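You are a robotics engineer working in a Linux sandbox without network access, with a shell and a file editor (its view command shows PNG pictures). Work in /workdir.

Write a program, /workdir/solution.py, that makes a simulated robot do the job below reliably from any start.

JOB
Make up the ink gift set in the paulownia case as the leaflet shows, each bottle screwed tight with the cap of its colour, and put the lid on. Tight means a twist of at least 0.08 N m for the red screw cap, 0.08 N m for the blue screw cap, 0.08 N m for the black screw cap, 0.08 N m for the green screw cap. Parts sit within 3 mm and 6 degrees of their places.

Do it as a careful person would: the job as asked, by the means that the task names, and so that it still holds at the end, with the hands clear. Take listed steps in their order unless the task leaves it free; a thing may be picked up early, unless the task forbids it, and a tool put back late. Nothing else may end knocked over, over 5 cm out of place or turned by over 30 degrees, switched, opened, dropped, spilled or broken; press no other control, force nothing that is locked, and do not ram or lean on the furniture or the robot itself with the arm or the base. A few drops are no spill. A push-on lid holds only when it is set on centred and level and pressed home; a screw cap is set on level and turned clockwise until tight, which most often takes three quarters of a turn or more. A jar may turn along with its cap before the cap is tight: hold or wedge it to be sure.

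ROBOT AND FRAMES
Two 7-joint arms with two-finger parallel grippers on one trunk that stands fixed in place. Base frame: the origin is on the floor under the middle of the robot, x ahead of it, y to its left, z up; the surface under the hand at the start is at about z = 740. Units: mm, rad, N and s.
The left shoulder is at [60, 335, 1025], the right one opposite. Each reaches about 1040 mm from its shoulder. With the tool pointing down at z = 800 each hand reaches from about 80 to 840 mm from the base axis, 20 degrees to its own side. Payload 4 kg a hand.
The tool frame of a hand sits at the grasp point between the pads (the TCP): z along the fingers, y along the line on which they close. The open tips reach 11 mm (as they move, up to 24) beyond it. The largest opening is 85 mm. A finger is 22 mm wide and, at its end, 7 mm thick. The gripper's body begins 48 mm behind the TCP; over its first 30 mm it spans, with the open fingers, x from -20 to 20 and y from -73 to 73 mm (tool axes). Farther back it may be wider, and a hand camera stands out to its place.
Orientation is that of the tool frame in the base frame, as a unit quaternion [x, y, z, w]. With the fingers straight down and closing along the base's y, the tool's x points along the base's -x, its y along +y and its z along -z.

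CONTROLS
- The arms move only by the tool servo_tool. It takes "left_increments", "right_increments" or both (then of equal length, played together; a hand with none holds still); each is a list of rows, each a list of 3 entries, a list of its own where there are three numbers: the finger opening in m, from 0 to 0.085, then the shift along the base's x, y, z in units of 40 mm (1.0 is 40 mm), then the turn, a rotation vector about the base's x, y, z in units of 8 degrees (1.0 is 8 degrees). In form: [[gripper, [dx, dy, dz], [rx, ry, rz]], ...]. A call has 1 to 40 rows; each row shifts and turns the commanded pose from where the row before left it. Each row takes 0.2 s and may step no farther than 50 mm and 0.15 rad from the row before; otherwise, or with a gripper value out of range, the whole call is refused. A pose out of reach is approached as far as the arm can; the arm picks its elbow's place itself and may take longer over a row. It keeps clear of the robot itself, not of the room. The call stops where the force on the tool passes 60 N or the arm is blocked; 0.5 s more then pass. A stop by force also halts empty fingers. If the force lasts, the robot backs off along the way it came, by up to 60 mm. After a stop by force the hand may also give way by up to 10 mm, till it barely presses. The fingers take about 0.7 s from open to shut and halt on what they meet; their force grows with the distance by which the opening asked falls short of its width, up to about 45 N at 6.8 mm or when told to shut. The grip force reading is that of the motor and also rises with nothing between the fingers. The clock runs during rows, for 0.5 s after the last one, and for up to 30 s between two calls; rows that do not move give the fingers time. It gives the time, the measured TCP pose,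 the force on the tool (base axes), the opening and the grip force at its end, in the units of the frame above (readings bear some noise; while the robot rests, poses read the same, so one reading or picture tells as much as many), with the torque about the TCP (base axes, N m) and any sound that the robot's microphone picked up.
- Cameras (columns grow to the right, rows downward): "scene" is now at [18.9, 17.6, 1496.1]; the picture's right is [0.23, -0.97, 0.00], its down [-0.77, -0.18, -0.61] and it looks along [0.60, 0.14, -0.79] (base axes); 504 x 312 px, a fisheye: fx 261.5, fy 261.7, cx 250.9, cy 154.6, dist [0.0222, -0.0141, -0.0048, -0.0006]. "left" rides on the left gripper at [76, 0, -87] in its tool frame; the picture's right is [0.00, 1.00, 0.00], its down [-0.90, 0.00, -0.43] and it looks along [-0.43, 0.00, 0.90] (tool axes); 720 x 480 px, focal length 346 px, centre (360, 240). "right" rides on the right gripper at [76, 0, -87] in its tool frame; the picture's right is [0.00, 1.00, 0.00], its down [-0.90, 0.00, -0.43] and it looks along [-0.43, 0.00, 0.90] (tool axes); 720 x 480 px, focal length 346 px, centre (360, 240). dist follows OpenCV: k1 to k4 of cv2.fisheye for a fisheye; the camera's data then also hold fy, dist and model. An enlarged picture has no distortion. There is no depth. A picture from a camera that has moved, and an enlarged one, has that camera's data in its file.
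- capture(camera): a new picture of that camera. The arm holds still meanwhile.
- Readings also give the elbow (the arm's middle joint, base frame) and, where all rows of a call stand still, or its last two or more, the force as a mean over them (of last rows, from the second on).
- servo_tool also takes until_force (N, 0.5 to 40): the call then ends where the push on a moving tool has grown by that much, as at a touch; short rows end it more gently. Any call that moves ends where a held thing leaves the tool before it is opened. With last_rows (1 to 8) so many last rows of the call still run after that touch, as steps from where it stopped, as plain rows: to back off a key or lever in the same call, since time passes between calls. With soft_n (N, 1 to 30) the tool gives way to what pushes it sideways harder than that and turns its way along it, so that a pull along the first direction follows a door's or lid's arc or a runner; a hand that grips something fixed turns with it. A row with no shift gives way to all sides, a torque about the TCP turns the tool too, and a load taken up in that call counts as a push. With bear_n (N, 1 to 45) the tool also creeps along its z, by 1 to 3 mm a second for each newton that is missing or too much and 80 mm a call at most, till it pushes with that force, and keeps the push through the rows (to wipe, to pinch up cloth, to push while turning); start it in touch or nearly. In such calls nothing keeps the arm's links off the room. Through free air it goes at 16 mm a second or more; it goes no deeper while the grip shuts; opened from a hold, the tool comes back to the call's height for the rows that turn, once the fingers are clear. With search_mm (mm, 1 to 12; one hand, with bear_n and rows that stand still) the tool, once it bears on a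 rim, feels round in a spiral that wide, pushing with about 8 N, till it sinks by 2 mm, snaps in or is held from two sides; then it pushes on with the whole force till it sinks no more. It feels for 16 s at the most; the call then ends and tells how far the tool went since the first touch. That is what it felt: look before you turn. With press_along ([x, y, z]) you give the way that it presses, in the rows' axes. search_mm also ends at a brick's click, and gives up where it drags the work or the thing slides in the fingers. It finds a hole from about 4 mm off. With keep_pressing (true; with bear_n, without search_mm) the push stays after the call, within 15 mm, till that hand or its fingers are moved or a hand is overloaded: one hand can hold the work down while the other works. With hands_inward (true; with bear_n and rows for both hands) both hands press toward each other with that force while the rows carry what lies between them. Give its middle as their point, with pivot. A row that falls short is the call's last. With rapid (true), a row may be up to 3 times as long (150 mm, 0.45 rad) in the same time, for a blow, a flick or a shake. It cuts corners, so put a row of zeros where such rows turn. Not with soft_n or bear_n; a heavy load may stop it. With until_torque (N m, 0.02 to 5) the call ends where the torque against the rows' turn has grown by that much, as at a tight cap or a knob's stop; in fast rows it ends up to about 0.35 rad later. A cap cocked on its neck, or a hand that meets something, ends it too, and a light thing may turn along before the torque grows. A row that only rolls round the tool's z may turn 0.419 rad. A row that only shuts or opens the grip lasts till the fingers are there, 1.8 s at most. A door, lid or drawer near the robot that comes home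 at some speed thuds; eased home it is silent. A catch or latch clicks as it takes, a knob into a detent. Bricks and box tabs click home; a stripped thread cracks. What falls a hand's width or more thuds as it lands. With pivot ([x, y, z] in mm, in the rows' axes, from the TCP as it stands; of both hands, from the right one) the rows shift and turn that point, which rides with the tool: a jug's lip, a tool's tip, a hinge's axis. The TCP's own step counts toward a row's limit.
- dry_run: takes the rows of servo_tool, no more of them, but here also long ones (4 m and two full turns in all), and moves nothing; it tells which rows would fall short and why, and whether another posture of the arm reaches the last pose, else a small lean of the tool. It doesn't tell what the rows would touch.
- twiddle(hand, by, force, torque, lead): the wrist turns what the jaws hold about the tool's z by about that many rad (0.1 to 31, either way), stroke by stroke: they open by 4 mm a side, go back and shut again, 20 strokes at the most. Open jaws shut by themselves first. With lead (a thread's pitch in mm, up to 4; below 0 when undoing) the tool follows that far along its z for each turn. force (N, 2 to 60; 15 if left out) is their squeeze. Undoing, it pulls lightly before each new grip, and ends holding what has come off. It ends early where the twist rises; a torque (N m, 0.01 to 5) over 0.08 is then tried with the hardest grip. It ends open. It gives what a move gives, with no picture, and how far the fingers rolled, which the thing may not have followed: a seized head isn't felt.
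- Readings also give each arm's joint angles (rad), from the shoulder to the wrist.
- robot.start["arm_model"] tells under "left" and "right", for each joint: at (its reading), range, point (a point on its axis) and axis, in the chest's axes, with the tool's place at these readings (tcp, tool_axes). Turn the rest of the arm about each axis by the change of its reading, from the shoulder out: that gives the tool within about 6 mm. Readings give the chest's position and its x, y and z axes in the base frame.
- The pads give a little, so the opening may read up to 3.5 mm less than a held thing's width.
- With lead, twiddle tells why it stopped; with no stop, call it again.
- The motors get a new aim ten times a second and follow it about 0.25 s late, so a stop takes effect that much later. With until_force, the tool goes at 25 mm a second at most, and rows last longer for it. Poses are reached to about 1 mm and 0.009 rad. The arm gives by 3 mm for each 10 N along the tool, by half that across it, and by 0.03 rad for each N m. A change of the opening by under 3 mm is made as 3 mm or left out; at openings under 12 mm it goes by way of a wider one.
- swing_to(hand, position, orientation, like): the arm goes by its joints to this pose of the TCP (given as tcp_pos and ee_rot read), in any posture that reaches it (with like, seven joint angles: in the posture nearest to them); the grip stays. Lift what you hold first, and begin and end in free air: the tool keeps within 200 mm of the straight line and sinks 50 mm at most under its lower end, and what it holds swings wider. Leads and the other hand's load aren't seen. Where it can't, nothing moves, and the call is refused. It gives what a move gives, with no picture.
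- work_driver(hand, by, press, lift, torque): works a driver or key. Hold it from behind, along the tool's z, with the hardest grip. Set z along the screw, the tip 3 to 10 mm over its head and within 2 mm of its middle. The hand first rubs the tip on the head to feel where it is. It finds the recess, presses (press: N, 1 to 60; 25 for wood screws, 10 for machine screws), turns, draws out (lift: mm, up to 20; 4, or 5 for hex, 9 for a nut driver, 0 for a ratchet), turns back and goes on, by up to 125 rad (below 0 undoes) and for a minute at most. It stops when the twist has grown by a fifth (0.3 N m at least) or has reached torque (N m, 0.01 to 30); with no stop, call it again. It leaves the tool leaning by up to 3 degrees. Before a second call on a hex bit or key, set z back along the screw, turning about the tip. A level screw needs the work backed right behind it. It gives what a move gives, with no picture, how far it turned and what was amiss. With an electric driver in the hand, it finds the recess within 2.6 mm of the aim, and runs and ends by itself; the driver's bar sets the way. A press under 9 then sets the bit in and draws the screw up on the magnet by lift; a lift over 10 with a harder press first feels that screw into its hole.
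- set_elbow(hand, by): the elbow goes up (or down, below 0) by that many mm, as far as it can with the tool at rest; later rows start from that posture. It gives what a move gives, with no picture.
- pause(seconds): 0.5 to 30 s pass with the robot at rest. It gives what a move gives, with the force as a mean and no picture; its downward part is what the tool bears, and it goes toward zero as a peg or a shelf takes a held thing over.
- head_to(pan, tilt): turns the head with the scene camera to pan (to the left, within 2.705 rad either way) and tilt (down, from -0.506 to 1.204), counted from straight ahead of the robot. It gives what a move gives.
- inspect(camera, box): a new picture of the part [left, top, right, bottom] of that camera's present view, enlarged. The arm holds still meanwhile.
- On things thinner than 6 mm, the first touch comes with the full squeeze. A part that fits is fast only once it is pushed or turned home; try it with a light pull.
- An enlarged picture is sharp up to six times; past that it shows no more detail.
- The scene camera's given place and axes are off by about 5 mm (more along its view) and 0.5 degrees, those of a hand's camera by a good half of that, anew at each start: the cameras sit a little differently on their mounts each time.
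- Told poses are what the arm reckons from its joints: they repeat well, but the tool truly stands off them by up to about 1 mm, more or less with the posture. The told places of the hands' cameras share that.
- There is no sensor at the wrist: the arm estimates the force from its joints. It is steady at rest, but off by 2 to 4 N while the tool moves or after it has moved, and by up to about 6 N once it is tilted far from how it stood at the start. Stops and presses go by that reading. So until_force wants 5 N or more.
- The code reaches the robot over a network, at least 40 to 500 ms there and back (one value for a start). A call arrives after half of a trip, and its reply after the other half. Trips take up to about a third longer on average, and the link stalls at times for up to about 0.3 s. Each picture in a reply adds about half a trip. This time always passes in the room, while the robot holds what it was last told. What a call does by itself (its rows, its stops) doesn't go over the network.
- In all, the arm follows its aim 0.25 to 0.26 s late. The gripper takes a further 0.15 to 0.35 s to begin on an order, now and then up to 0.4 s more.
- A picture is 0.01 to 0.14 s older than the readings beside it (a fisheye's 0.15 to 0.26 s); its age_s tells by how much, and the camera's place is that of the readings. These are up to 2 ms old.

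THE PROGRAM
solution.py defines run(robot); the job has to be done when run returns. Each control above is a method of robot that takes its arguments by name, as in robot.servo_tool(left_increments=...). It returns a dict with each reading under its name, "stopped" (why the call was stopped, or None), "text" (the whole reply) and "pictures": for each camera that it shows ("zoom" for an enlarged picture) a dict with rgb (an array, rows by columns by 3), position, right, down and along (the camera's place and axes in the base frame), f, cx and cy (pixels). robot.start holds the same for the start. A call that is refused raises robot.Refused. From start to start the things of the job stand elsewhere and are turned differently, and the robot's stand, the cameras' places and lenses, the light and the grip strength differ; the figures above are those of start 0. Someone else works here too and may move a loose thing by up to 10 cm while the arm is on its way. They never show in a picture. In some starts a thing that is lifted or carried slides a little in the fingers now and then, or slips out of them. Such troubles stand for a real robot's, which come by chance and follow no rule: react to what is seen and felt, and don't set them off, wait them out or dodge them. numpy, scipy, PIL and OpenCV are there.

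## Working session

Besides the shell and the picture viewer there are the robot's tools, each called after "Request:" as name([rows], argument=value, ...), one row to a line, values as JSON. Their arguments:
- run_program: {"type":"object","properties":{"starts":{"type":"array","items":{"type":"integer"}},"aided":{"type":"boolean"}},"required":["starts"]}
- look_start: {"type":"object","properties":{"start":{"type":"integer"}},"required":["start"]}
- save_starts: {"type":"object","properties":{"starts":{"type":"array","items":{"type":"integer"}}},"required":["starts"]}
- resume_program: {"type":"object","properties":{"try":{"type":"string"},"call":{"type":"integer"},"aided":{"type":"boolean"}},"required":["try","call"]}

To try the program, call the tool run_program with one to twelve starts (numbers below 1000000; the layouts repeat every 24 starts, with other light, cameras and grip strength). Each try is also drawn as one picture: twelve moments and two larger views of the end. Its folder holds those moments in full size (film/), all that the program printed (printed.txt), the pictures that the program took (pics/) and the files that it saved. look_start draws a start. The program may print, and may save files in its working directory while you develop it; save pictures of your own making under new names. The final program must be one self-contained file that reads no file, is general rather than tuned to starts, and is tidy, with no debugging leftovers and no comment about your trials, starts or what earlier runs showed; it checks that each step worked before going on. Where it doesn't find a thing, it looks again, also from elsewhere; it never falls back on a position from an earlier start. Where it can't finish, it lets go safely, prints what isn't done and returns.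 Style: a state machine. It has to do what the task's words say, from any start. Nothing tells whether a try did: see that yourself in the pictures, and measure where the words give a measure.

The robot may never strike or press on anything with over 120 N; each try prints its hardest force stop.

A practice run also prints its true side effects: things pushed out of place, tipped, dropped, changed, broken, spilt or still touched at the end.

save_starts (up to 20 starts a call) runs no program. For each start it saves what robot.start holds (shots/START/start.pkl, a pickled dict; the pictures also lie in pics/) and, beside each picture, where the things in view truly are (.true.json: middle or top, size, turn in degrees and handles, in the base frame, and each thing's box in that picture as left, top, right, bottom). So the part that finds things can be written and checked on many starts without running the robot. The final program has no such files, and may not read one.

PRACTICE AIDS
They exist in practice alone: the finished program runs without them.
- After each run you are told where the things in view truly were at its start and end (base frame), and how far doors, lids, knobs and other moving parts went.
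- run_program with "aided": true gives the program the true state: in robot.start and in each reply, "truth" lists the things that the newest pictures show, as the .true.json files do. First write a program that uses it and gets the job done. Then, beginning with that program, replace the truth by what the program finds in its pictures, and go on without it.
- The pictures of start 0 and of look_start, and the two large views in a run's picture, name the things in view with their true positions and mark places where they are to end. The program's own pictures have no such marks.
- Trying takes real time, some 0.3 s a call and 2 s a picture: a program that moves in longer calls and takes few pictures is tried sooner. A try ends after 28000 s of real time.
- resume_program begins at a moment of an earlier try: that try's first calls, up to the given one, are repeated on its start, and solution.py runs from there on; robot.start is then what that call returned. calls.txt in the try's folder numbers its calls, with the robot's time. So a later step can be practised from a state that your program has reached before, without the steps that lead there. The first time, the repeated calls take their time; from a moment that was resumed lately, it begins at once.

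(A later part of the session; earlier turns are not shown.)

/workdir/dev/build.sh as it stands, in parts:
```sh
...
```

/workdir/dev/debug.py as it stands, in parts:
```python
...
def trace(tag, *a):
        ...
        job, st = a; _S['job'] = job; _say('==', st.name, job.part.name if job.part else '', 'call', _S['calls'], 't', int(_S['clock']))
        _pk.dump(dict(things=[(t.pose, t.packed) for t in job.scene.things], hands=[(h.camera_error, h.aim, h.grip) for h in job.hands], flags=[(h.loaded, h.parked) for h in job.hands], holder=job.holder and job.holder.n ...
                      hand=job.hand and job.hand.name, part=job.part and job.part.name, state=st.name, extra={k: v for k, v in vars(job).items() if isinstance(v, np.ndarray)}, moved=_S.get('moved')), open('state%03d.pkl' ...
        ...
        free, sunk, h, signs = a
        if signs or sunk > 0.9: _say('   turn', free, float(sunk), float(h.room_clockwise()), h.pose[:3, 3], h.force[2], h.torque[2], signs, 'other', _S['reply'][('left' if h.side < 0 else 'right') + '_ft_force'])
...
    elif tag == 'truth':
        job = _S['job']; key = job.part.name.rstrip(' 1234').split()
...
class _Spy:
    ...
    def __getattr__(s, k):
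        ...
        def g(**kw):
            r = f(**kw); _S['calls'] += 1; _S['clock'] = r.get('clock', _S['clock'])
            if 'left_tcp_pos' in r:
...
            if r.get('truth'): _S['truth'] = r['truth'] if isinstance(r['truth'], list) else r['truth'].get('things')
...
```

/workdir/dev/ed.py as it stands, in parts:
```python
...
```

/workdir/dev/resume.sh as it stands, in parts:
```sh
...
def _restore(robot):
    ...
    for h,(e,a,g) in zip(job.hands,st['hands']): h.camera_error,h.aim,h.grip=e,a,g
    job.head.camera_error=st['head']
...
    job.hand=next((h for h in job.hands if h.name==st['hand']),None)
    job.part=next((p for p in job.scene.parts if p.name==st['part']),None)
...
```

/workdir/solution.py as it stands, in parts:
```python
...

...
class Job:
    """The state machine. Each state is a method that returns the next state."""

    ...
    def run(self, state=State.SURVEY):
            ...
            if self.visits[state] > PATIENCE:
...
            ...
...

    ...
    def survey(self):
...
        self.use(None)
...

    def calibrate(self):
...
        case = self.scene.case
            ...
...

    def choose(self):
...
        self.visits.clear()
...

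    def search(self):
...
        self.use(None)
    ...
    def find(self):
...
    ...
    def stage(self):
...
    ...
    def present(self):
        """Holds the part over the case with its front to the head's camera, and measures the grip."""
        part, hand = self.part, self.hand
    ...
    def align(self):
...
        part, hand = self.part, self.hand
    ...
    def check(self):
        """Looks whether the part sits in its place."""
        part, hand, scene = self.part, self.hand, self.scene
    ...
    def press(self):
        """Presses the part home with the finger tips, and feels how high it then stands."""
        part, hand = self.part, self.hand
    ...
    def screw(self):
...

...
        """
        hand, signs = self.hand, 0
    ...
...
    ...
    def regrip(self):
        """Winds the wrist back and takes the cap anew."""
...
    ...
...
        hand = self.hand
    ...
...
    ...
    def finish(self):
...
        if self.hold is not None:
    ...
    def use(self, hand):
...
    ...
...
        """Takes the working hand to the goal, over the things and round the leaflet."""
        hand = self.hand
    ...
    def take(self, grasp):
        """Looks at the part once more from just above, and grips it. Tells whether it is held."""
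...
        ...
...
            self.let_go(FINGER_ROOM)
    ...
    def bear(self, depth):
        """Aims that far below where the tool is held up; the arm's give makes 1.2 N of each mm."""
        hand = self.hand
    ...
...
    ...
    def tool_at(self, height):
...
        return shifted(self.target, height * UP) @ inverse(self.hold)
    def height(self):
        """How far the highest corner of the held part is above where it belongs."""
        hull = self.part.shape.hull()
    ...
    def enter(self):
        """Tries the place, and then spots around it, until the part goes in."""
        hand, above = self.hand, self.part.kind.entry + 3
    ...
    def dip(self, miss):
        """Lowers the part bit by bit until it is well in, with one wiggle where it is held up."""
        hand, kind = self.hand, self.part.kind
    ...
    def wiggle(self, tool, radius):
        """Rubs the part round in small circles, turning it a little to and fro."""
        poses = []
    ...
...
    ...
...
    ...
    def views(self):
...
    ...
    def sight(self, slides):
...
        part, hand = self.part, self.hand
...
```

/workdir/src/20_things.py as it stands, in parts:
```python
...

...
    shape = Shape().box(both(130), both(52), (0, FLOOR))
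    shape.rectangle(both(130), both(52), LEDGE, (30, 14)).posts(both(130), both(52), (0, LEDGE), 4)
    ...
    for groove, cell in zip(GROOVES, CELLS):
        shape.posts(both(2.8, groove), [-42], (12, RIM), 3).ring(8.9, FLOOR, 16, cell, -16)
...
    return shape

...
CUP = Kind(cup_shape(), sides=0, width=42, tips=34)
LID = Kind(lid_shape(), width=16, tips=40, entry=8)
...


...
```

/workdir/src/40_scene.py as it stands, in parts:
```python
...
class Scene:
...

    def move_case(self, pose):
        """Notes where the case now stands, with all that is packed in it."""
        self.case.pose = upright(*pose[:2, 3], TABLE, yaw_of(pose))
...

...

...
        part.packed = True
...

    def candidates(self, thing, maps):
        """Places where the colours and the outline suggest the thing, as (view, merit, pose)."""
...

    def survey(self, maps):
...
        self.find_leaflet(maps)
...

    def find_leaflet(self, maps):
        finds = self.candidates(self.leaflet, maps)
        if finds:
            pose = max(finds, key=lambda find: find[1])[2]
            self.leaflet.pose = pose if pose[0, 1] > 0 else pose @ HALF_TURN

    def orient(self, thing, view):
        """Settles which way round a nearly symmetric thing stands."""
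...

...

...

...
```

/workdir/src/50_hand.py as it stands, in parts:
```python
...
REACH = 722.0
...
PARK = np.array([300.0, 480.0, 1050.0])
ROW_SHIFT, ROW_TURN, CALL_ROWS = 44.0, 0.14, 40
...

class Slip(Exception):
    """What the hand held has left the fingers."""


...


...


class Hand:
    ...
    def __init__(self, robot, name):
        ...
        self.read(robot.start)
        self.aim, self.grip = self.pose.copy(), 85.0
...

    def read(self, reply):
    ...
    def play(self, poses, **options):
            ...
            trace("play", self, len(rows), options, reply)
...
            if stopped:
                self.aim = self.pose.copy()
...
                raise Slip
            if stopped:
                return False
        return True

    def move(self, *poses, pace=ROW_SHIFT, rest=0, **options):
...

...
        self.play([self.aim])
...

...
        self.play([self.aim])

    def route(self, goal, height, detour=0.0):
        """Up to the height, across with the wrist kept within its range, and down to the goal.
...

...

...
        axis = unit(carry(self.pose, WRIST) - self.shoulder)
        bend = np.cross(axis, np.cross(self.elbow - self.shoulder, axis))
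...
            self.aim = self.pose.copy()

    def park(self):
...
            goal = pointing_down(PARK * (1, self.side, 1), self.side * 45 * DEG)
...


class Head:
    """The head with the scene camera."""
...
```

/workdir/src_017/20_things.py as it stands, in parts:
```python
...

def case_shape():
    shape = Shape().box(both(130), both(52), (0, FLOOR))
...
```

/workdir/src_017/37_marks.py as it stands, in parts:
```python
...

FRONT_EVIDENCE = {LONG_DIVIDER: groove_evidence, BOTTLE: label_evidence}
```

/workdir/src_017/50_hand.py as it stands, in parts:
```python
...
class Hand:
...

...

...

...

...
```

```bash
cd /workdir && cp -r src src_017 && python3 - <<'E'
exec(open('dev/ed.py').read())
# ---- things
sub(T,'''def case_shape():
    shape = Shape()''','''def case_shape(dividers=0):
    """The case with so many short dividers in it; they show best where it stands lengthwise."""
    shape = Shape()''')
sub(T,'''ring(8.9, FLOOR, 16, cell, -16)
    return shape''','''ring(8.9, FLOOR, 16, cell, -16)
    for groove in GROOVES[:dividers]:
        xs, ys = both(2.5, groove), both(22, CELL_Y)
        shape.box(xs, ys, (FLOOR, FLOOR + 30)).rectangle(xs, ys, FLOOR + 30, (0, 8))
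    return shape''')
# ---- scene
cut(S,"    def move_case(","    def candidates(",'''    def move_case(self, pose):
        """Notes where the case now stands, with all that is packed in it."""
        self.case.pose = upright(*pose[:2, 3], TABLE, yaw_of(pose))
        for part in self.packed():
            part.pose = None if part.kind is SHORT_DIVIDER else self.case.pose @ part.place

    def packed(self):
        return [part for part in self.parts if part.packed]

    def pack(self, part):
        part.packed = True
        self.case.kind = Kind(case_shape(sum(short.packed for short in self.of_kind(SHORT_DIVIDER))))
        self.move_case(self.case.pose)

''')
# ---- hand
sub(H,'''class Slip(Exception):
    """What the hand held has left the fingers."""
''','''class Slip(Exception):
    """What the hand held has left the fingers."""


class Blocked(Exception):
    """A move through what should be free air was stopped."""


class CaseMoved(Exception):
    """The case isn't where it was."""
''')
sub(H,'''        self.aim, self.grip = self.pose.copy(), 85.0
''','''        self.aim, self.grip = self.pose.copy(), 85.0
        self.loaded = self.parked = False
''')
sub(H,'''            if reply["stopped"] or "stopped in row" in self.report:
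                self.aim = self.pose.copy()
                if "left the tool" in self.report:
                    raise Slip
                return False
        return True
''','''            stopped = reply["stopped"] or "stopped in row" in reply["text"]
            if stopped:
                self.aim = self.pose.copy()
            if self.loaded and ("left the tool" in reply["text"] or self.opening < self.grip + 1.2):
                self.loaded = False
                raise Slip
            if stopped:
                return False
        return True
''')
sub(H,'''        self.report = reply["text"]
''','')
cut(H,"    def set_grip(","    def route(",'''    def close_on(self, width):
        """Shuts the fingers. Tells whether they hold a thing of that width."""
        self.grip = max(0.0, width - 7)
        self.play([self.aim])
        self.loaded = -3.5 < self.opening - width < 2.5
        return self.loaded

    def open_to(self, opening):
        self.grip, self.loaded = opening, False
        self.play([self.aim])

''')
cut(H,"    def spread_elbow(","class Head",'''    def follow(self, route):
        """Runs a route in legs, since the elbow wanders sideways as the wrist turns."""
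        self.parked = False
        turn = np.ptp(np.unwrap([heading(pose) for pose in route]))
        for leg in np.array_split(route, 1 + int(turn / (110 * DEG))):
            if not self.move(*leg, rest=1):
                raise Blocked
            self.raise_elbow()

    def raise_elbow(self):
        """Brings the elbow back on top, where it is clear of the walls and of the head's view."""
        axis = unit(carry(self.pose, WRIST) - self.shoulder)
        bend = np.cross(axis, np.cross(self.elbow - self.shoulder, axis))
        top = norm(bend) * norm(axis[:2])
        if bend[2] < top * np.cos(ELBOW_PLAY):
            trace("elbow", self)
            self.read(self.robot.set_elbow(hand=self.name, by=float(top - bend[2])))
            trace("elbow", self)
            self.aim = self.pose.copy()

    def park(self):
        if not self.parked:
            goal = pointing_down(PARK * (1, self.side, 1), self.side * 45 * DEG)
            self.follow(self.route(goal, TABLE + 150))
            self.parked = True


''')
sub(H,"PARK = ","ELBOW_PLAY = 16 * DEG\nPARK = ")
sub(D,"    elif tag == 'truth':","""    elif tag == 'elbow':
        h = a[0]; axis = unit(carry(h.pose, WRIST) - h.shoulder); bend = np.cross(axis, np.cross(h.elbow - h.shoulder, axis))
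        _say('   elbow', h.name, h.elbow, float(np.arctan2(h.side * np.cross(axis, bend)[2], bend[2]) / DEG), inverse(h.aim) @ h.pose)
    elif tag == 'truth':""")
sub(D,"            if 'left_tcp_pos' in r: _S['moved'] = _S['calls']","""            if 'left_tcp_pos' in r:
                _S['moved'] = _S['calls']; _S['reply'] = r; wide = max(r['left_elbow'][1], -r['right_elbow'][1])
                if wide > max(_S.get('wide', 0), 520): _S['wide'] = wide; _say('   WIDE', r['left_elbow'], r['right_elbow'])""")
sub(D,"h.force[2], h.torque[2], signs)","h.force[2], h.torque[2], signs, 'other', _S['reply'][('left' if h.side < 0 else 'right') + '_ft_force'])")
E
cat > src/70_job.py <<'E'
# ---------------------------------------------------------------- the job

State = enum.Enum("State", "SURVEY CALIBRATE CHOOSE SEARCH FIND GRASP STAGE PRESENT ALIGN INSERT RELEASE "
                           "CHECK PRESS SCREW BRACE REGRIP UNSCREW FIND_CASE RECOVER FINISH DONE")
PATIENCE = 10    # how often a state may come up for one part
HOVER = 10.0     # gap under a part that waits over its place
LEAD = 3.0       # of the bottles' thread, for each turn
TWIST = 0.28     # N m at which a cap counts as tight, well above both the need and the noise
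SEATED = 2.5     # how high a part may stand and be taken as home
PECKS = ((0, 0), (0, 0), (1, 0), (-1, 0), (0, 1), (0, -1))
PEN_ON_REST = frame((9, 0, 13))
SLIDES = (  # by how much better it has to fit that a part has slid in the fingers, and how far
    (0.0, slack((0.8, 1, 0.7), (0.3, 0.3, 2))),
    (0.06, slack((6, 1, 6), (0.3, 5, 6))),
    (0.12, slack((10, 1, 10), (0.3, 25, 10))),
)


class Job:
    """The state machine. Each state is a method that returns the next state."""

    def __init__(self, robot):
        self.robot = robot
        self.hands = [Hand(robot, "left"), Hand(robot, "right")]
        self.head = Head(robot, self.hands)
        self.scene = Scene()
        self.visits = collections.Counter()
        self.hand = None    # the working hand
        self.holder = None  # the other one while it holds the case down; else it is parked
        self.part = None    # the part whose turn it is
        self.hold = None    # its pose in the tool frame while it is held
        self.target = None  # its place in the case, as the working hand reckons it
        self.tight = 0      # in how many grips running a cap has been felt tight

    def run(self, state=State.SURVEY):
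        while state is not State.DONE:
            self.visits[state] += 1
            trace("state", self, state)
            if self.visits[state] > PATIENCE:
                print(f"Giving up: {state.name} keeps failing.")
                state = State.DONE if state is State.FINISH else State.FINISH
                continue
            try:
                state = getattr(self, state.name.lower())()
            except Slip:
                state = State.RECOVER
            except CaseMoved:
                state = State.FIND_CASE
            except (Blocked, self.robot.Refused) as trouble:
                print(f"{state.name} was interrupted: {trouble!r}")
                trace("note", "INTERRUPTED", repr(trouble))
        missing = [part.name for part in self.scene.parts if not part.packed]
        print("Not done: " + ", ".join(missing) if missing else "The gift set is made up.")

    # ------------------------------------------------------------ states: getting to know the scene

    def survey(self):
        """Clears the head's view and finds the case."""
        self.use(None)
        view = self.head.look(np.array([570, 0, TABLE]), 720)
        if not self.scene.locate(self.scene.case, [TableMap(view)]) and not self.sweep(self.scene.case):
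            return State.FINISH
        self.scene.orient(self.scene.case, view)
        return State.CALIBRATE

    def calibrate(self):
        """Finds how the three cameras sit, from their views of the case; then maps the table."""
        case = self.scene.case
        for hand in self.hands[::-1]:
            self.use(hand)
            views = []
            for yaw in np.arange(4) * 90 * DEG * hand.side:
                self.travel(viewpoint(hand, case.position, yaw, 150))
                views.append(hand.look())
            error, pose, share = calibrate(views, case.pose)
            trace("note", "calibrated", error, pose, share)
            if share < 0.85:
                return State.SURVEY
            hand.camera_error, case.pose = error, pose
        self.use(None)
        view = self.head.look(case.position, 330)
        seen, share = fit(case.shape, case.pose, [view], slack((22, 22, 8), (0.5, 0.5, 1.5)))
        trace("note", "head", share)
        if share < 0.75:
            return State.SURVEY
        self.head.camera_error = inverse(view.told) @ case.pose @ inverse(seen) @ view.pose
        self.scene.survey(self.overview())
        return State.CHOOSE

    def choose(self):
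        """Takes up the next part of the leaflet."""
        self.visits.clear()
        self.tight = 0
        self.part = next((part for part in self.scene.parts if not part.packed), None)
        return State.FIND if self.part else State.FINISH

    def search(self):
        """Looks for the part all over the table, with the head and then with the hands."""
        self.use(None)
        found = self.scene.survey(self.overview())
        return State.FIND if self.stand() in found or self.sweep(self.stand()) else State.FINISH

    def find(self):
        """Measures the part from above with the nearer hand's camera."""
        scene, part, stand = self.scene, self.part, self.stand()
        if stand.pose is None:
            return State.SEARCH
        hand = self.use(min(self.hands, key=lambda hand: norm(hand.shoulder - stand.position)))
        yaw = hand.bearing(pointing_down(stand.position, 0)) + hand.side * 0.3
        if stand.kind.sides == 2:
            yaw += wrap(yaw_of(stand.pose) + np.pi / 2 - yaw, np.pi)
        self.travel(viewpoint(hand, stand.position, yaw), grip=85)
        view = hand.look()
        if part.kind in DIVIDERS:
            found = scene.refine(part, view, level_slack(8, 3))
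        else:
            found = scene.locate(stand, [TableMap(view)])
        if not found:
            return State.SEARCH
        if part.kind is BED:
            scene.orient(part, view)
        if part.kind is LID and brand_evidence(view, part.pose) < 0:
            part.pose = part.pose @ HALF_TURN
        if part.kind is PEN:
            part.pose = max((stand.pose @ turn @ PEN_ON_REST for turn in (np.eye(4), HALF_TURN)),
                            key=lambda pose: glint_fit(view, pose, slack((1, 1, 0), 0.6))[1])
        return State.GRASP

    # ------------------------------------------------------------ states: packing a part

    def grasp(self):
        grasp = plan_grasp(self.scene, self.hands, self.part)
        if grasp is None:
            return State.SEARCH
        trace("note", "grasp", grasp.hand.name, grasp.tool[:3, 3], heading(grasp.tool) / DEG,
              lean_of(grasp.tool) @ grasp.tool[:3, :3] / DEG, grasp.direct)
        hand = self.use(grasp.hand)
        if not self.take(grasp):
            return State.FIND
        hand.move(shifted(hand.aim, 20 * UP), pace=8)
        return State.PRESENT if grasp.direct else State.STAGE

    def stage(self):
        """Sets the part down where it can be gripped better."""
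        self.set_down()
        return State.FIND

    def present(self):
        """Holds the part over the case with its front to the head's camera, and measures the grip."""
        part, hand = self.part, self.hand
        self.target = self.scene.case.pose @ part.place
        if part.kind in (SHORT_DIVIDER, BOTTLE, CAP, CUP):
            turn = np.pi - heading(self.tool_at(0))
            if part.kind.sides:
                turn -= wrap(turn, 2 * np.pi / part.kind.sides)
            self.hold = self.hold @ upright(0, 0, 0, -turn)
        if part.kind is SHORT_DIVIDER:
            self.target = shifted(self.target, (-120, 0, 20)) @ upright(0, 0, 0, -hand.side * 115 * DEG)
        tried = []
        for _ in range(part.kind.sides or 1):
            self.travel(self.tool_at(part.kind.entry + 2 * HOVER))
            view = self.sight(SLIDES)
            evidence = front_evidence(view, part.kind, hand.pose @ self.hold)
            trace("note", "front", float(evidence))
            if evidence > 0:
                return State.ALIGN
            tried.append((evidence, self.hold))
            self.hold = self.hold @ upright(0, 0, 0, 2 * np.pi / part.kind.sides)
        self.hold = max(tried, key=lambda trial: trial[0])[1]
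        return State.ALIGN

    def align(self):
        """Measures once more from just over the place. A cap that has tipped is gripped anew."""
        part, hand = self.part, self.hand
        goal = self.tool_at(part.kind.entry + HOVER)
        if part.kind is CAP and norm(lean_of(goal)) > 1.5 * DEG:
            return State.STAGE
        if abs(wrap(heading(goal) - heading(hand.aim))) > 0.5:
            self.travel(goal)
        else:
            hand.move(goal, pace=12, rest=2)
        self.sight(SLIDES[:1 if part.kind is SHORT_DIVIDER else 2])
        return State.INSERT

    def insert(self):
        kind, hand = self.part.kind, self.hand
        if self.enter():
            if kind is CAP:
                return State.SCREW
            hand.move(self.tool_at(kind.drop or -3), pace=6, until_force=15)
            trace("where", "down")
            if kind is LID or kind.drop + SEATED < self.height() < kind.entry - 15:
                self.bear(28)
                trace("where", "pushed")
                self.bear(0)
            if self.height() < kind.drop + 4:
                return State.RELEASE
        hand.move(shifted(hand.pose, (kind.entry + HOVER - self.height()) * UP), pace=4)
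        return State.STAGE if kind.width > 10 and self.visits[State.INSERT] % 2 == 0 else State.PRESENT

    def release(self):
        self.let_go(8)
        return State.CHECK

    def check(self):
        """Looks whether the part sits in its place."""
        part, hand, scene = self.part, self.hand, self.scene
        self.target = scene.case.pose @ part.place
        self.travel(viewpoint(hand, self.target[:3, 3], np.pi, 150), grip=85)
        views = self.views()
        if part.kind is LID:
            return State.PRESS if scene.refine(part, views[0], slack(4, 2), self.target) else State.SEARCH
        self.anchor(views, [(part.shape, self.target)])
        if part.kind is PEN:
            pose, merit = glint_fit(views[0], self.target, slack((6, 3, 0), 3))
            trace("note", "pen", inverse(self.target) @ pose, merit)
            return self.pack() if merit > 0.15 else State.SEARCH
        others = scene.solids(part)
        _, seated_share = fit(part.shape, self.target, views, slack(1.2, 1.5), others=others)
        trace("seated", views, part, self.target, _, seated_share, others)
        pose, share = fit(part.shape, shifted(self.target, 9 * UP), views,
                          slack((1.2, 1.2, 12), (1, 4, 1.5)), others=others)
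        trace("seated", views, part, self.target, pose, share, others)
        raised = pose[2, 3] - self.target[2, 3]
        if part.kind is CAP:
            part.pose = shifted(self.target, max(raised, -1) * UP)
            if self.tight < 2:
                return State.REGRIP if self.holder else State.BRACE
        if seated_share > 0.6 and (raised < SEATED or share < seated_share + 0.07):
            return self.pack()
        return State.PRESS if self.visits[State.PRESS] < 3 else State.SEARCH

    def press(self):
        """Presses the part home with the finger tips, and feels how high it then stands."""
        part, hand = self.part, self.hand
        grip, gaps = 30 if part.kind is CUP else 0, []
        height = part.shape.hull()[:, 2].max() + finger_reach(grip)
        for spot in {LONG_DIVIDER: (0, -100, 100), BED: (-22, 100, -100)}.get(part.kind, (0,)):
            top = pointing_down(carry(self.target, (spot, 0, height)), np.pi)
            self.travel(shifted(top, 35 * UP), grip)
            hand.move(shifted(top, -22 * UP), pace=5, until_force=35)
            gaps.append(hand.pose[2, 3] - top[2, 3])
            hand.move(shifted(top, 35 * UP), pace=12)
        trace("note", "pressed", gaps)
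        if max(np.abs(gaps[-2:])) < SEATED:
            return self.pack()
        return State.UNSCREW if part.kind is CAP else State.CHECK

    def pack(self):
        self.scene.pack(self.part)
        return State.CHOOSE

    # ------------------------------------------------------------ states: the caps

    def screw(self):
        """Turns the cap as far as the wrist goes, pressing it down lightly.

        It is tight once the twist stops the hand twice running, or the pads slide down on it.
        """
        hand, signs = self.hand, 0
        while signs < 2 and hand.room_clockwise() > 0.3:
            if hand.pose[2, 3] - hand.aim[2, 3] < 5:
                self.bear(7)
            level = hand.pose[2, 3]
            free = hand.play(self.helix(min(0.6, hand.room_clockwise() - 0.1)), until_torque=TWIST)
            slid = level - hand.pose[2, 3] > 1.3
            signs = 2 if slid else 0 if free else signs + 1
            trace("turn", free, level - hand.pose[2, 3], hand, signs)
        self.tight = self.tight + 1 if signs == 2 else 0
        self.bear(0)
        return State.RELEASE

    def brace(self):
        """One hand, leaning out of the other's way, holds the case down by a far corner."""
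        worker = self.hands[int(self.part.place[0, 3] > 0)] if self.part.place[0, 3] else self.hand
        holder = next(hand for hand in self.hands if hand is not worker)
        corner = self.scene.case.pose @ upright(-118 * holder.side, 44, RIM, (1 - holder.side) * np.pi / 2)
        tool = corner @ DOWN @ frame(rotvec=(0, -35 * DEG, 0)) @ frame((-11, 0, -finger_reach(0)))
        self.hand, holder.grip = worker, 0.0
        holder.follow(holder.route(shifted(tool, 25 * UP), TABLE + 130))
        holder.move_exactly(shifted(tool, 5 * UP))
        holder.move(shifted(tool, -15 * UP), pace=4, rest=2)
        trace("note", "braced", holder.pose[:3, 3] - tool[:3, 3], holder.force)
        if holder.pose[2, 3] > tool[2, 3] - 5:
            self.holder = holder
        return State.CHECK

    def regrip(self):
        """Winds the wrist back and takes the cap anew."""
        yaw = np.pi if self.tight else self.hand.wound_back(pointing_down(self.part.position, 0))
        return State.SCREW if self.take_cap(yaw) else State.CHECK

    def unscrew(self):
        """Takes off a cap that has jammed before it was down."""
        hand = self.hand
        if not self.take_cap(hand.wound_back(pointing_down(self.part.position, 0)) - 340 * DEG):
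            return State.CHECK
        hand.play(self.helix(-330 * DEG))
        hand.move(shifted(hand.aim, 25 * UP), pace=5)
        self.tight = 0
        self.use(hand)
        return State.STAGE

    # ------------------------------------------------------------ states: mishaps and the end

    def find_case(self):
        """Looks for the case around where it stood, and then all over the table."""
        scene, case, former = self.scene, self.scene.case, self.scene.case.pose
        self.use(self.hand)
        self.travel(shifted(self.hand.aim, (0, 0, TABLE + 220 - self.hand.aim[2, 3])))
        view = self.head.look(case.position, 500)
        pose, share = fit(case.shape, former, [view], level_slack(25, 20))
        trace("note", "case", inverse(former) @ pose, share)
        if share < 0.65:
            if not scene.locate(case, [TableMap(view)]):
                return State.FIND_CASE
            pose = min((case.pose, case.pose @ HALF_TURN), key=lambda pose: abs(yaw_of(inverse(former) @ pose)))
        scene.move_case(pose)
        return State.CHECK if self.hold is None else State.PRESENT

    def recover(self):
        hand = self.hand
        fell, self.hold = hand.pose @ self.hold, None
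        trace("note", "SLIP", fell)
        self.travel(viewpoint(hand, fell[:3, 3], heading(hand.aim)), grip=85)
        hand.look()
        self.head.look(fell[:3, 3], 400)
        trace("truth")
        return State.FIND

    def finish(self):
        """Lets go of what is still held, in its place or on the table, and clears the hands."""
        if self.hold is not None:
            off = carry(inverse(self.scene.case.pose @ self.part.place), (self.hand.pose @ self.hold)[:3, 3])
            if norm(off) < self.part.kind.entry:
                self.let_go(8)
            else:
                self.set_down()
        self.use(None)
        return State.DONE

    # ------------------------------------------------------------ moving

    def use(self, hand):
        """Makes this the working hand, with the other one parked."""
        self.holder = None
        for other in sorted(self.hands, key=lambda other: -other.side * other.pose[1, 3]):
            if other is not hand:
                other.park()
        self.hand = hand
        return hand

    def travel(self, goal, grip=None):
        """Takes the working hand to the goal, over the things and round the leaflet."""
        hand = self.hand
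        if grip is not None:
            hand.grip = grip
        bodies = [(hand_shape(hand.grip), np.eye(4))]
        if self.hold is not None:
            bodies.append((self.part.shape, self.hold))
        below = max(pose[2, 3] - carry(pose @ offset, shape.hull())[:, 2].min()
                    for pose in (hand.aim, goal) for shape, offset in bodies)
        leaflet = [thing for thing in self.scene.others() if thing.kind is LEAFLET]
        for detour in (0, 60, 120, 180):
            route = hand.route(goal, CARRY_HEIGHT + below, detour)
            if all(clearance(shape, pose @ offset, leaflet) > 15
                   for pose in route[1:-2] for shape, offset in bodies):
                break
        hand.follow(route)

    def take(self, grasp):
        """Looks at the part once more from just above, and grips it. Tells whether it is held."""
        hand, kind, stand = self.hand, self.part.kind, self.stand()
        planned = stand.pose
        depth = kind.shape.hull()[:, 2].max() - kind.tips
        self.travel(hand.pulled_in(grasp.tool @ frame((0, 0, -depth - 30))), kind.width + FINGER_ROOM)
        if not self.scene.refine(stand, hand.look(), level_slack(3, 2)):
            return False
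        tool = stand.pose @ inverse(planned) @ grasp.tool
        hand.move_exactly(tool @ frame((0, 0, -depth - 3)))
        if not (hand.move(tool, pace=8, rest=2, until_force=12) and hand.close_on(kind.width)):
            trace("note", "NOT TAKEN", hand.opening, hand.force, inverse(hand.pose) @ tool)
            self.let_go(FINGER_ROOM)
            return False
        off = inverse(hand.pose) @ tool
        trace("note", "closed", hand.opening, hand.force, off)
        self.hold = frame(off[:3, 3] * (1, 0, 1), rotvec_of(off) * (0, 1, 0)) @ grasp.hold
        return True

    def take_cap(self, yaw):
        return self.take(grasp_at(self.hand, self.part, 0, yaw - yaw_of(self.part.pose), self.scene.case.pose))

    def let_go(self, room):
        hand = self.hand
        if self.hold is not None:
            self.part.pose, self.hold = hand.pose @ self.hold, None
        hand.open_to(self.part.kind.width + room)
        hand.move(hand.aim @ frame((0, 0, -25)), pace=12)

    def set_down(self):
        spot = free_spot(self.scene, self.part)
        tool = spot @ inverse(self.hold)
        self.travel(shifted(tool, 50 * UP))
        self.hand.move(shifted(tool, -6 * UP), pace=4, until_force=7)
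        trace("note", "staged", self.hand.pose @ self.hold, self.hand.force)
        self.let_go(FINGER_ROOM)

    def bear(self, depth):
        """Aims that far below where the tool is held up; the arm's give makes 1.2 N of each mm."""
        hand = self.hand
        deeper = depth - (hand.pose[2, 3] - hand.aim[2, 3])
        hand.move(shifted(hand.aim, deeper * (hand.inward(hand.aim[:3, 3]) / 15 - UP)), pace=4, rest=2)

    def helix(self, turn):
        """Poses that turn the held cap clockwise by that angle, following the thread."""
        aim = self.hand.aim
        return [shifted(turned(aim, -angle * UP, (aim @ self.hold)[:3, 3]), -angle / (2 * np.pi) * LEAD * UP)
                for angle in np.linspace(0, turn, int(abs(turn) / 0.07) + 2)[1:]]

    def tool_at(self, height):
        """The tool pose that holds the part so high over its place."""
        return shifted(self.target, height * UP) @ inverse(self.hold)

    def height(self):
        """How far the highest corner of the held part is above where it belongs."""
        hull = self.part.shape.hull()
        return (carry(inverse(self.target) @ self.hand.pose @ self.hold, hull) - hull)[:, 2].max()

    def enter(self):
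        """Tries the place, and then spots around it, until the part goes in."""
        hand, above = self.hand, self.part.kind.entry + 3
        hand.move_exactly(self.tool_at(above), 5)
        for miss in PECKS:
            hand.move(shifted(self.tool_at(above), (*miss, 0)), pace=4)
            if self.dip(np.r_[miss, 0]):
                return True
            hand.make_up_error()
        return False

    def dip(self, miss):
        """Lowers the part bit by bit until it is well in, with one wiggle where it is held up."""
        hand, kind = self.hand, self.part.kind
        enough, wiggled = max(kind.entry - 6, kind.drop + 2.5), False
        for _ in range(8):
            goal = max(min(self.height(), kind.entry) - 3.5, kind.drop)
            hand.move(shifted(self.tool_at(goal), miss), pace=2, rest=2)
            if kind in (LONG_DIVIDER, BED, LID):
                self.sight(SLIDES[:2])
            trace("where", "dip")
            if self.height() > max(goal + 1.5, enough):
                if wiggled:
                    break
                self.wiggle(shifted(hand.aim, (hand.pose[2, 3] - hand.aim[2, 3] - 1.5) * UP), 1.1)
                wiggled = True
                trace("where", "wiggled")
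            if self.height() <= enough:
                return True
        return False

    def wiggle(self, tool, radius):
        """Rubs the part round in small circles, turning it a little to and fro."""
        poses = []
        twist = radius / max(norm(self.part.shape.hull()[:, :2]).max(), 40)
        for angle in np.arange(16) * np.pi / 4:
            pose = shifted(tool, radius * np.array([np.cos(angle), np.sin(angle), 0]))
            poses.append(turned(pose, UP * twist * np.sin(1.5 * angle), pose[:3, 3]))
        self.hand.play(poses + [tool] * 3)

    # ------------------------------------------------------------ measuring

    def stand(self):
        """What is looked for to find the part: the glass pen is found by its rest."""
        return self.scene.rest if self.part.kind is PEN else self.part

    def overview(self):
        return [TableMap(self.head.look(np.array([570, y, TABLE]), 720)) for y in (350, -350, 0)]

    def sweep(self, thing):
        """Looks for a thing with each hand's camera, from places all over its side of the table."""
        for hand in self.hands:
            self.use(hand)
            for x, y in ((400, 400), (400, 100), (660, 100), (660, 400)):
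                self.travel(viewpoint(hand, np.array([x, y * hand.side, TABLE]), np.pi, 230), grip=85)
                if self.scene.locate(thing, [TableMap(hand.look())]):
                    return True
        return False

    def views(self):
        """Pictures of the case from the working hand and from the head."""
        return self.hand.look(), self.head.look(self.scene.case.position + 30 * UP, 320)

    def anchor(self, views, held):
        """Measures the case, in the end by the first view alone, and sets the other views by it."""
        case, pivot = self.scene.case, self.hand.pose
        others = [*self.scene.solids(case, self.part), *held]
        rough, share = fit(case.shape, case.pose, views, slack((7, 7, 1.5), (0.2, 0.2, 4)), pivot, others)
        trace("note", "rough", float(share))
        if share < 0.55:
            raise CaseMoved
        here, share = fit(case.shape, rough, views[:1], slack(1.5, (0.2, 0.2, 0.5)), pivot, others)
        trace("anchor", views[0], case, here, share, others, pivot)
        for view in views[1:]:
            register(view, case.shape, here, others)
        self.target = here @ self.part.place
        self.scene.move_case(here)

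    def sight(self, slides):
        """Measures the case and how the part sits in the fingers. Gives the head's view."""
        part, hand = self.part, self.hand
        pose, pads = hand.pose @ self.hold, hand.pose @ frame((0, 0, 15))
        views = self.views()
        if part.kind is not LID:
            self.anchor(views, [(part.shape, pose)])
        others = self.scene.solids(part)
        if part.kind is not PEN:
            fits = []
            for rank, (doubt, play) in enumerate(slides):
                tipping = 0.05 if part.kind is CAP and rank < 2 else 1
                spinning = 1 if part.kind is BOTTLE else 0.1
                seen, share = fit(part.shape, pose, views, play * (1, 1, 1, 1, tipping, spinning), pads, others)
                trace("inhand", views, part, pose, seen, share, others, pads)
                fits.append((seen, share - doubt))
            pose = max(fits, key=lambda result: result[1])[0]
            self.hold = inverse(hand.pose) @ pose
        if part.kind is LID and self.height() > LID.entry - 2:
            register(views[1], part.shape, pose, others)
            self.anchor(views[1:], [(part.shape, pose)])
        return views[1]


def run(robot):
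    Job(robot).run()
E
python3 - <<'E'
exec(open('dev/ed.py').read())
sub(D,"    elif tag == 'truth':","""    elif tag == 'where':
        j = _S['job']; _say('  ', a[0], j.height(), inverse(j.target) @ j.hand.pose @ j.hold, j.hand.force, j.hand.torque)
    elif tag == 'truth':""")
sub(D,"hands=[(h.camera_error, h.aim, h.grip) for h in job.hands],","hands=[(h.camera_error, h.aim, h.grip) for h in job.hands], flags=[(h.loaded, h.parked) for h in job.hands], holder=job.holder and job.holder.name, tight=job.tight,")
sub(T,'''LID = Kind(lid_shape(), width=16, tips=40, entry=8)
''','''LID = Kind(lid_shape(), width=16, tips=40, entry=8)
DIVIDERS = (LONG_DIVIDER, SHORT_DIVIDER)
''')
cut(S,"    def survey(","    def orient(",'''    def survey(self, maps):
        """Finds what stands on the table, the large things first. Gives those that it found."""
        found = [thing for thing in self.of_kind(LID, RACK, BED, REST)
                 if not thing.packed and self.locate(thing, maps)]
        if self.rack in found:
            found += self.fill_rack([table_map.view for table_map in maps])
        self.find_leaflet(maps)
        return found + [thing for thing in self.of_kind(BOTTLE, CUP, CAP)
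                        if not thing.packed and self.locate(thing, maps)]

    def find_leaflet(self, maps):
        finds = self.candidates(self.leaflet, maps)
        if finds:
            pose = max(finds, key=lambda find: find[1])[2]
            self.leaflet.pose = pose if pose[0, 1] > 0 else pose @ HALF_TURN

''')
cut(S,"    def fill_rack(",None,'''    def fill_rack(self, views):
        """Notes the dividers that stand in the slots of the rack, and gives them."""
        slots = [frame((0, 30, 8)), *(upright(x, -14, 8, 90 * DEG) for x in (-90, -30, 30, 90))]
        waiting = [(part, slot) for part, slot in zip(self.of_kind(*DIVIDERS), slots) if not part.packed]

        def share(part, pose):
            return fit(part.shape, pose, views, level_slack(3, 1), others=[(RACK.shape, self.rack.pose)])[1]

        self.rack.pose = max((self.rack.pose, self.rack.pose @ HALF_TURN),
                             key=lambda rack: sum(share(part, rack @ slot) for part, slot in waiting))
        for part, slot in waiting:
            part.pose = self.rack.pose @ slot
        trace("note", "slots", *[float(share(part, part.pose)) for part, _ in waiting])
        return [part for part, _ in waiting]


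''')
s=open('dev/resume.sh').read()
s=s.replace("    job.head.camera_error=st['head']\n","""    job.head.camera_error=st['head']
    for h,f in zip(job.hands,st.get('flags',[('hold' in st['extra'] and h.name==st['hand'],h.name!=st['hand']) for h in job.hands])): h.loaded,h.parked=f
    job.holder=next((h for h in job.hands if h.name==st.get('holder')),None); job.tight=st.get('tight',0)
    for p in job.scene.packed(): job.scene.pack(p)
""")
open('dev/resume.sh','w').write(s)
E
dev/build.sh && grep -n "FIND red cap" runs/017_start14/log.txt; python3 dev/mont.py view/a.jpg 3 0.7 $(ls runs/016_start3/pics/*zoom.png | sort -t/ -k4 -n | sed -n 3,5p)
```

```text
388:== FIND red cap call 386 t 684
394:== FIND red cap call 391 t 696
```

View /workdir/view/a.jpg

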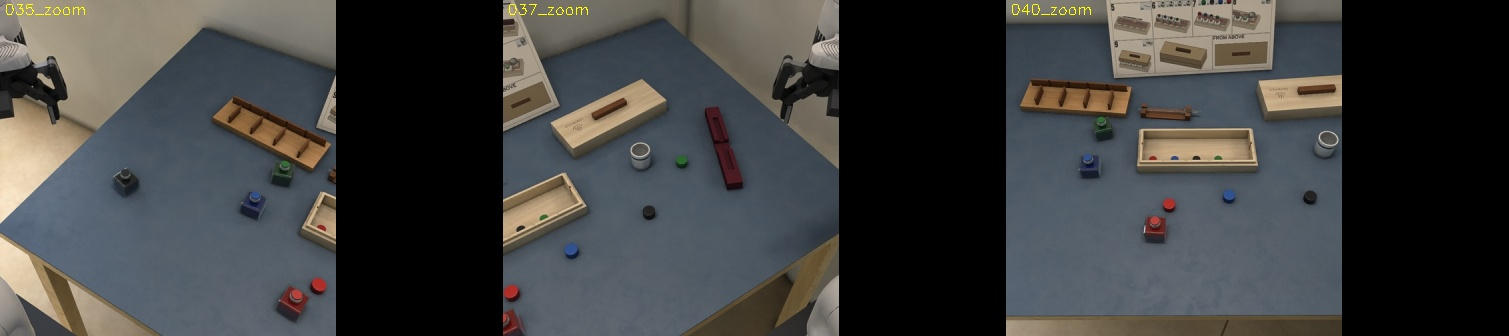

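```bash
cd /workdir && export OMP_NUM_THREADS=1 OPENBLAS_NUM_THREADS=1 && python3 - <<'E'
exec(open('dev/ed.py').read())
if 'FRONT_EVIDENCE' in open(M).read():
    cut(M,"FRONT_EVIDENCE =",None,'''def front_evidence(view, kind, pose):
    """Above zero where the thing's front faces the camera, or where it has no front."""
    test = {LONG_DIVIDER: groove_evidence, BOTTLE: label_evidence}.get(kind)
    return test(view, pose) if test else 1.0


''')
E
cat > dev/t_leaf.py <<'E'
exec(open('/workdir/dev/lib.py').read())
def one(run):
    st=[pickle.load(open(f,'rb')) | {'n':int(f.split('state')[1][:-4])} for f in sorted(glob.glob(f'/workdir/runs/{run}/state0*.pkl'))]
    st=next(s for s in st if s['state']=='FIND')
    pf=picfiles(run); fs=[pf[c] for c in sorted(pf) if c<=st['n']][-3:]
    maps=[TableMap(View(load(f),st['head'],[])) for f in fs]
    sc=Scene()
    for t,(p,k) in zip(sc.things,st['things']): t.pose=p
    c=sorted(sc.candidates(sc.leaflet,maps),key=lambda f:-f[1])
    return run+' '+' '.join('%.2f(%d,%d,%d)'%(m,*xyw(p)[[0,1,3]]) for _,m,p in c[:6])
print('\n'.join(pmap(one,[r for r in sorted(os.listdir('/workdir/runs')) if r[:3] in sys.argv[1:]])))
E
python3 dev/t_leaf.py 016 017
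```

```text
016_start0 0.47(830,82,89) 0.41(830,52,89) 0.39(717,597,0) 0.38(687,597,0) 0.29(832,305,89)
016_start1 0.44(830,-7,89) 0.38(492,600,0) 0.38(830,-37,89) 0.37(522,600,0) 0.19(797,-187,174) 0.17(827,-190,174)
016_start2 0.44(832,22,89) 0.42(475,-630,0) 0.41(505,-632,0) 0.38(832,52,89) 0.22(830,262,89) 0.21(830,232,89)
016_start3 0.42(487,597,0) 0.41(890,-52,89) 0.40(457,597,0) 0.37(887,-20,89) 0.30(240,67,89) 0.22(240,357,89)
016_start4 0.44(832,-52,89) 0.41(497,597,0) 0.38(467,597,0) 0.38(832,-20,89) 0.19(805,-230,168) 0.18(847,-295,102)
016_start5 0.44(842,130,89) 0.40(450,-577,0) 0.39(420,-577,0) 0.39(842,160,89) 0.30(845,317,89) 0.29(845,287,89)
017_start13 0.49(850,-82,89) 0.42(850,-52,89) 0.35(737,647,0) 0.35(707,647,0) 0.29(540,-665,0) 0.29(660,-665,0)
017_start14 0.45(857,-35,89) 0.39(857,-2,89) 0.38(550,647,0) 0.38(747,647,0) 0.34(537,-665,0) 0.33(660,-665,0)
017_start4 0.45(832,-52,89) 0.40(497,597,0) 0.38(527,597,0) 0.38(832,-20,89) 0.19(805,-230,168) 0.18(847,-295,102)
017_start5 0.44(842,130,89) 0.40(437,-577,0) 0.39(842,160,89) 0.39(657,-577,0) 0.30(845,315,89) 0.29(845,285,89)
017_start6 0.44(835,100,89) 0.42(425,-577,0) 0.40(655,-577,0) 0.39(832,70,89) 0.27(845,302,84) 0.26(842,272,84)
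017_start7 0.44(847,62,89) 0.40(505,-632,0) 0.38(475,-630,0) 0.38(847,92,89) 0.23(845,302,89) 0.22(845,272,89)
```

```bash
cd /workdir && python3 - <<'E'
exec(open('dev/ed.py').read())
sub(S,'''        finds = self.candidates(self.leaflet, maps)
''','''        """It stands behind the case; elsewhere the floor along the table's edges looks like its foot."""
        finds = [find for find in self.candidates(self.leaflet, maps)
                 if norm(find[2][:3, 3] - self.case.position - (350, 0, 0)) < 400]
''')
E
cat > dev/x_until_cup.py <<'E'
def HOOK(job, st):
    if job.part and job.part.kind is CUP: raise RuntimeError('stop')
E
dev/resume.sh 017_start14 386
```

```text
state FIND red cap resume at call 385
```

Request:
resume_program(try="017_start14", call=385, aided=true)

```text
start 14: the program ran to its end; ended at 1819 s after 598 calls; force stops 0; side effects: none; picture: runs/018_start14/film.png
truly, at the start (base frame, mm): long divider middle [707.0, 279.0, 763.0], turned -103.0 degrees; short divider middle [684.0, 377.0, 763.0], turned -13.0 degrees; short divider middle [671.0, 319.0, 763.0], turned -13.0 degrees; short divider middle [657.0, 260.0, 763.0], turned -13.0 degrees; short divider middle [643.0, 202.0, 763.0], turned -13.0 degrees; square red ink bottle middle [494.0, 298.0, 765.0], turned -142.0 degrees; square blue ink bottle middle [317.0, 257.0, 765.0], turned -49.0 degrees; square black ink bottle middle [522.0, 213.0, 765.0], turned -128.0 degrees; square green ink bottle middle [431.0, 65.0, 765.0], turned -62.0 degrees; porcelain rinse cup middle [480.0, -335.0, 764.0], turned 108.0 degrees; flocked pen bed middle [555.0, -419.0, 752.0], turned -84.0 degrees; gift glass pen middle [670.0, -99.0, 757.0], turned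 -83.0 degrees; paulownia case lid middle [684.0, -347.0, 766.0], turned -83.0 degrees; red screw cap middle [431.0, -472.0, 748.0], turned 0.0 degrees; blue screw cap middle [450.0, -154.0, 748.0], turned 122.0 degrees; black screw cap middle [789.0, -320.0, 748.0], turned -139.0 degrees
truly, at the end (base frame, mm): long divider middle [574.0, -7.0, 760.0], turned -91.0 degrees; short divider middle [550.0, 67.0, 760.0], turned -1.0 degrees; short divider middle [549.0, 18.0, 760.0], turned -1.0 degrees; short divider middle [549.0, -31.0, 760.0], turned 0.0 degrees; short divider middle [548.0, -80.0, 760.0], turned -1.0 degrees; square red ink bottle middle [551.0, 90.0, 770.0], turned -91.0 degrees; square blue ink bottle middle [549.0, 42.0, 770.0], turned -90.0 degrees; square black ink bottle middle [549.0, -7.0, 770.0], turned -91.0 degrees; square green ink bottle middle [548.0, -55.0, 770.0], turned -90.0 degrees; flocked pen bed middle [593.0, -7.0, 757.0], turned -91.0 degrees; gift glass pen middle [594.0, -9.0, 767.0], turned -91.0 degrees; paulownia case lid middle [568.0, -8.0, 794.0], turned -91.0 degrees; red screw cap middle [551.0, 90.0, 791.0], turned -121.0 degrees; blue screw cap middle [549.0, 42.0, 791.0], turned -44.0 degrees; black screw cap middle [549.0, -7.0, 791.0], turned 55.0 degrees; green screw cap middle [548.0, -55.0, 791.0], turned 151.0 degrees
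The gift set is made up.
```

```bash
cd /workdir; L=runs/018_start14/log.txt; grep -E "braced|turn |WIDE|INTERR|NOT TAKEN|STAGE|FIND_CASE|pressed|wiggled|Traceback" $L | cut -c1-130; grep " rough" $L | awk '{print $2}' | sort | head -8 | xargs; grep -c elbow $L; grep elbow $L | awk '{print $6}' | paste -d'>' - - | xargs; grep elbow $L | sed -n 21,24p
```

```text
   WIDE [286.0, 488.1, 1343.1] [73.1, -674.9, 1266.0]
   WIDE [14.9, 375.9, 1440.9] [191.0, -682.0, 1214.0]
   braced [0.20 0.59 -1.21] [-8.30 -2.80 23.8]
   turn False 0.10 2.77 [533.3 94.7 809.9] -0.90 0.17 1 other [-1.2, 1.9, 1.3]
   turn False 0.20 1.62 [533.6 94.8 809.2] -0.70 0.07 1 other [-1.1, 1.3, 1.8]
   turn False 0.20 1.57 [534.3 94.9 808.6] -2.20 0.04 2 other [-0.8, 1.7, 0.5]
   turn False 0.30 3.69 [535.7 93.8 809.0] 0.60 -0.06 1 other [-1.2, 1.4, 0.2]
   turn False -0.40 3.65 [536.2 93.8 809.2] -0.80 -0.01 2 other [-1.4, 1.3, 0.0]
   braced [1.06 0.44 -1.81] [-6.60 -2.40 23.1]
   turn False -0.10 5.97 [536.4 45.6 815.0] -0.50 0.02 1 other [-1.6, 0.6, 2.3]
   turn False 0.10 2.09 [536.8 45.3 812.9] -0.20 0.17 1 other [-1.6, 0.7, 0.9]
   turn True 1.00 1.31 [538.3 44.0 808.5] 7.60 0.19 0 other [-1.7, 0.3, -0.2]
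   turn False 0.50 1.18 [538.1 44.1 808.0] -0.10 0.02 1 other [-1.8, 0.4, -0.2]
   turn False 0.40 1.08 [539.2 43.4 807.6] 0.10 -0.01 2 other [-1.7, 0.7, -0.2]
   turn False 0.10 3.79 [539.8 43.0 809.7] -0.20 -0.01 1 other [-2.0, 0.7, -0.7]
   turn False 0.00 3.76 [540.9 42.7 809.4] -1.10 -0.10 2 other [-2.1, 0.6, -0.5]
== STAGE black cap call 265 t 1191
   wiggled 11.42 [-0.55 0.40 11.4 -0.02 0.22 -0.11] [-0.40 -1.00 -1.40] [0.27 -0.24 -0.02]
   braced [0.92 0.75 -1.61] [-8.20 -1.30 21.5]
   turn False 0.30 4.35 [543.2 -6.70 813.4] 0.10 0.10 1 other [-3.2, 1.1, 3.0]
   turn False 0.00 2.33 [542.6 -6.80 812.4] 0.40 0.00 1 other [-2.5, 2.2, 1.7]
   turn False 0.10 3.16 [544.1 -7.20 809.2] 0.60 0.06 1 other [-2.6, 1.9, 0.4]
   turn False -0.10 3.06 [544.8 -7.40 809.1] -1.20 -0.09 2 other [-3.8, 1.5, 0.4]
   turn False -0.10 3.85 [545.1 -7.90 809.2] -0.70 -0.08 1 other [-3.4, 1.1, -0.1]
   turn False 0.50 3.71 [547.5 -8.40 808.6] -0.30 -0.02 2 other [-3.4, 1.2, -0.3]
   turn False 0.00 1.45 [545.6 -57.3 816.2] -1.50 0.04 1 other [-0.2, -0.5, -1.3]
   braced [0.55 -0.42 -0.51] [-5.60 2.00 20.6]
   turn False 0.20 3.87 [546.6 -57.7 813.0] 0.40 0.21 1 other [-1.2, 0.2, 0.9]
   turn False 0.40 1.50 [546.4 -57.8 809.3] -1.00 -0.21 1 other [0.8, -0.7, -1.1]
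   turn False 0.00 1.47 [547.3 -57.2 809.3] -0.40 -0.07 2 other [0.3, -0.2, -2.3]
   turn False 0.50 2.29 [547.6 -57.1 809.5] -0.50 0.12 1 other [0.4, -0.2, -2.3]
   turn False 0.20 2.26 [547.8 -57.1 809.2] 1.80 0.10 2 other [0.3, -0.3, -2.6]
   pressed [np.float64(-1.0)]
0.93 0.94 0.94 0.94 0.94 0.94 0.94 0.94
86
51.19>12.93 25.98>11.77 79.02>14.55 -19.90>-15.27 18.91>12.61 35.24>12.69 -17.59>-11.12 -22.91>-8.59 29.98>12.80 17.50>9.73 16.84>11.62 -20.95>-14.43 -25.64>-12.49 -18.50>-11.32 -23.33>-10.55 36.25>11.73 -17.17>-13.19 -25.23>-9.81 31.15>13.80 19.69>13.32 22.07>18.33 16.21>16.21 19.24>10.99 -27.10>-12.03 -19.97>-12.59 -24.23>-10.07 36.85>14.43 -17.18>-11.92 -23.85>-10.36 47.21>13.72 -16.41>-12.62 -24.51>-12.54 19.11>13.30 17.63>13.84 32.88>12.44 -37.89>-11.62 18.48>12.07 32.12>10.53 -25.21>-12.59 -30.45>-13.00 -30.09>-8.75 22.70>14.62 39.58>13.69
   elbow right [243.1 -336.0 1404.1] 16.84 [0.33 0.55 -0.60 0.36 -0.21 0.07]
   elbow right [230.1 -315.0 1409.9] 11.62 [0.33 0.55 -0.50 0.24 -0.21 0.07]
   elbow right [274.9 -73.3 1280.0] -20.95 [-0.20 0.10 0.30 -0.23 -0.00 -0.46]
   elbow right [287.1 -91.1 1285.8] -14.43 [-0.10 0.10 -0.20 -0.23 -0.00 -0.46]
```

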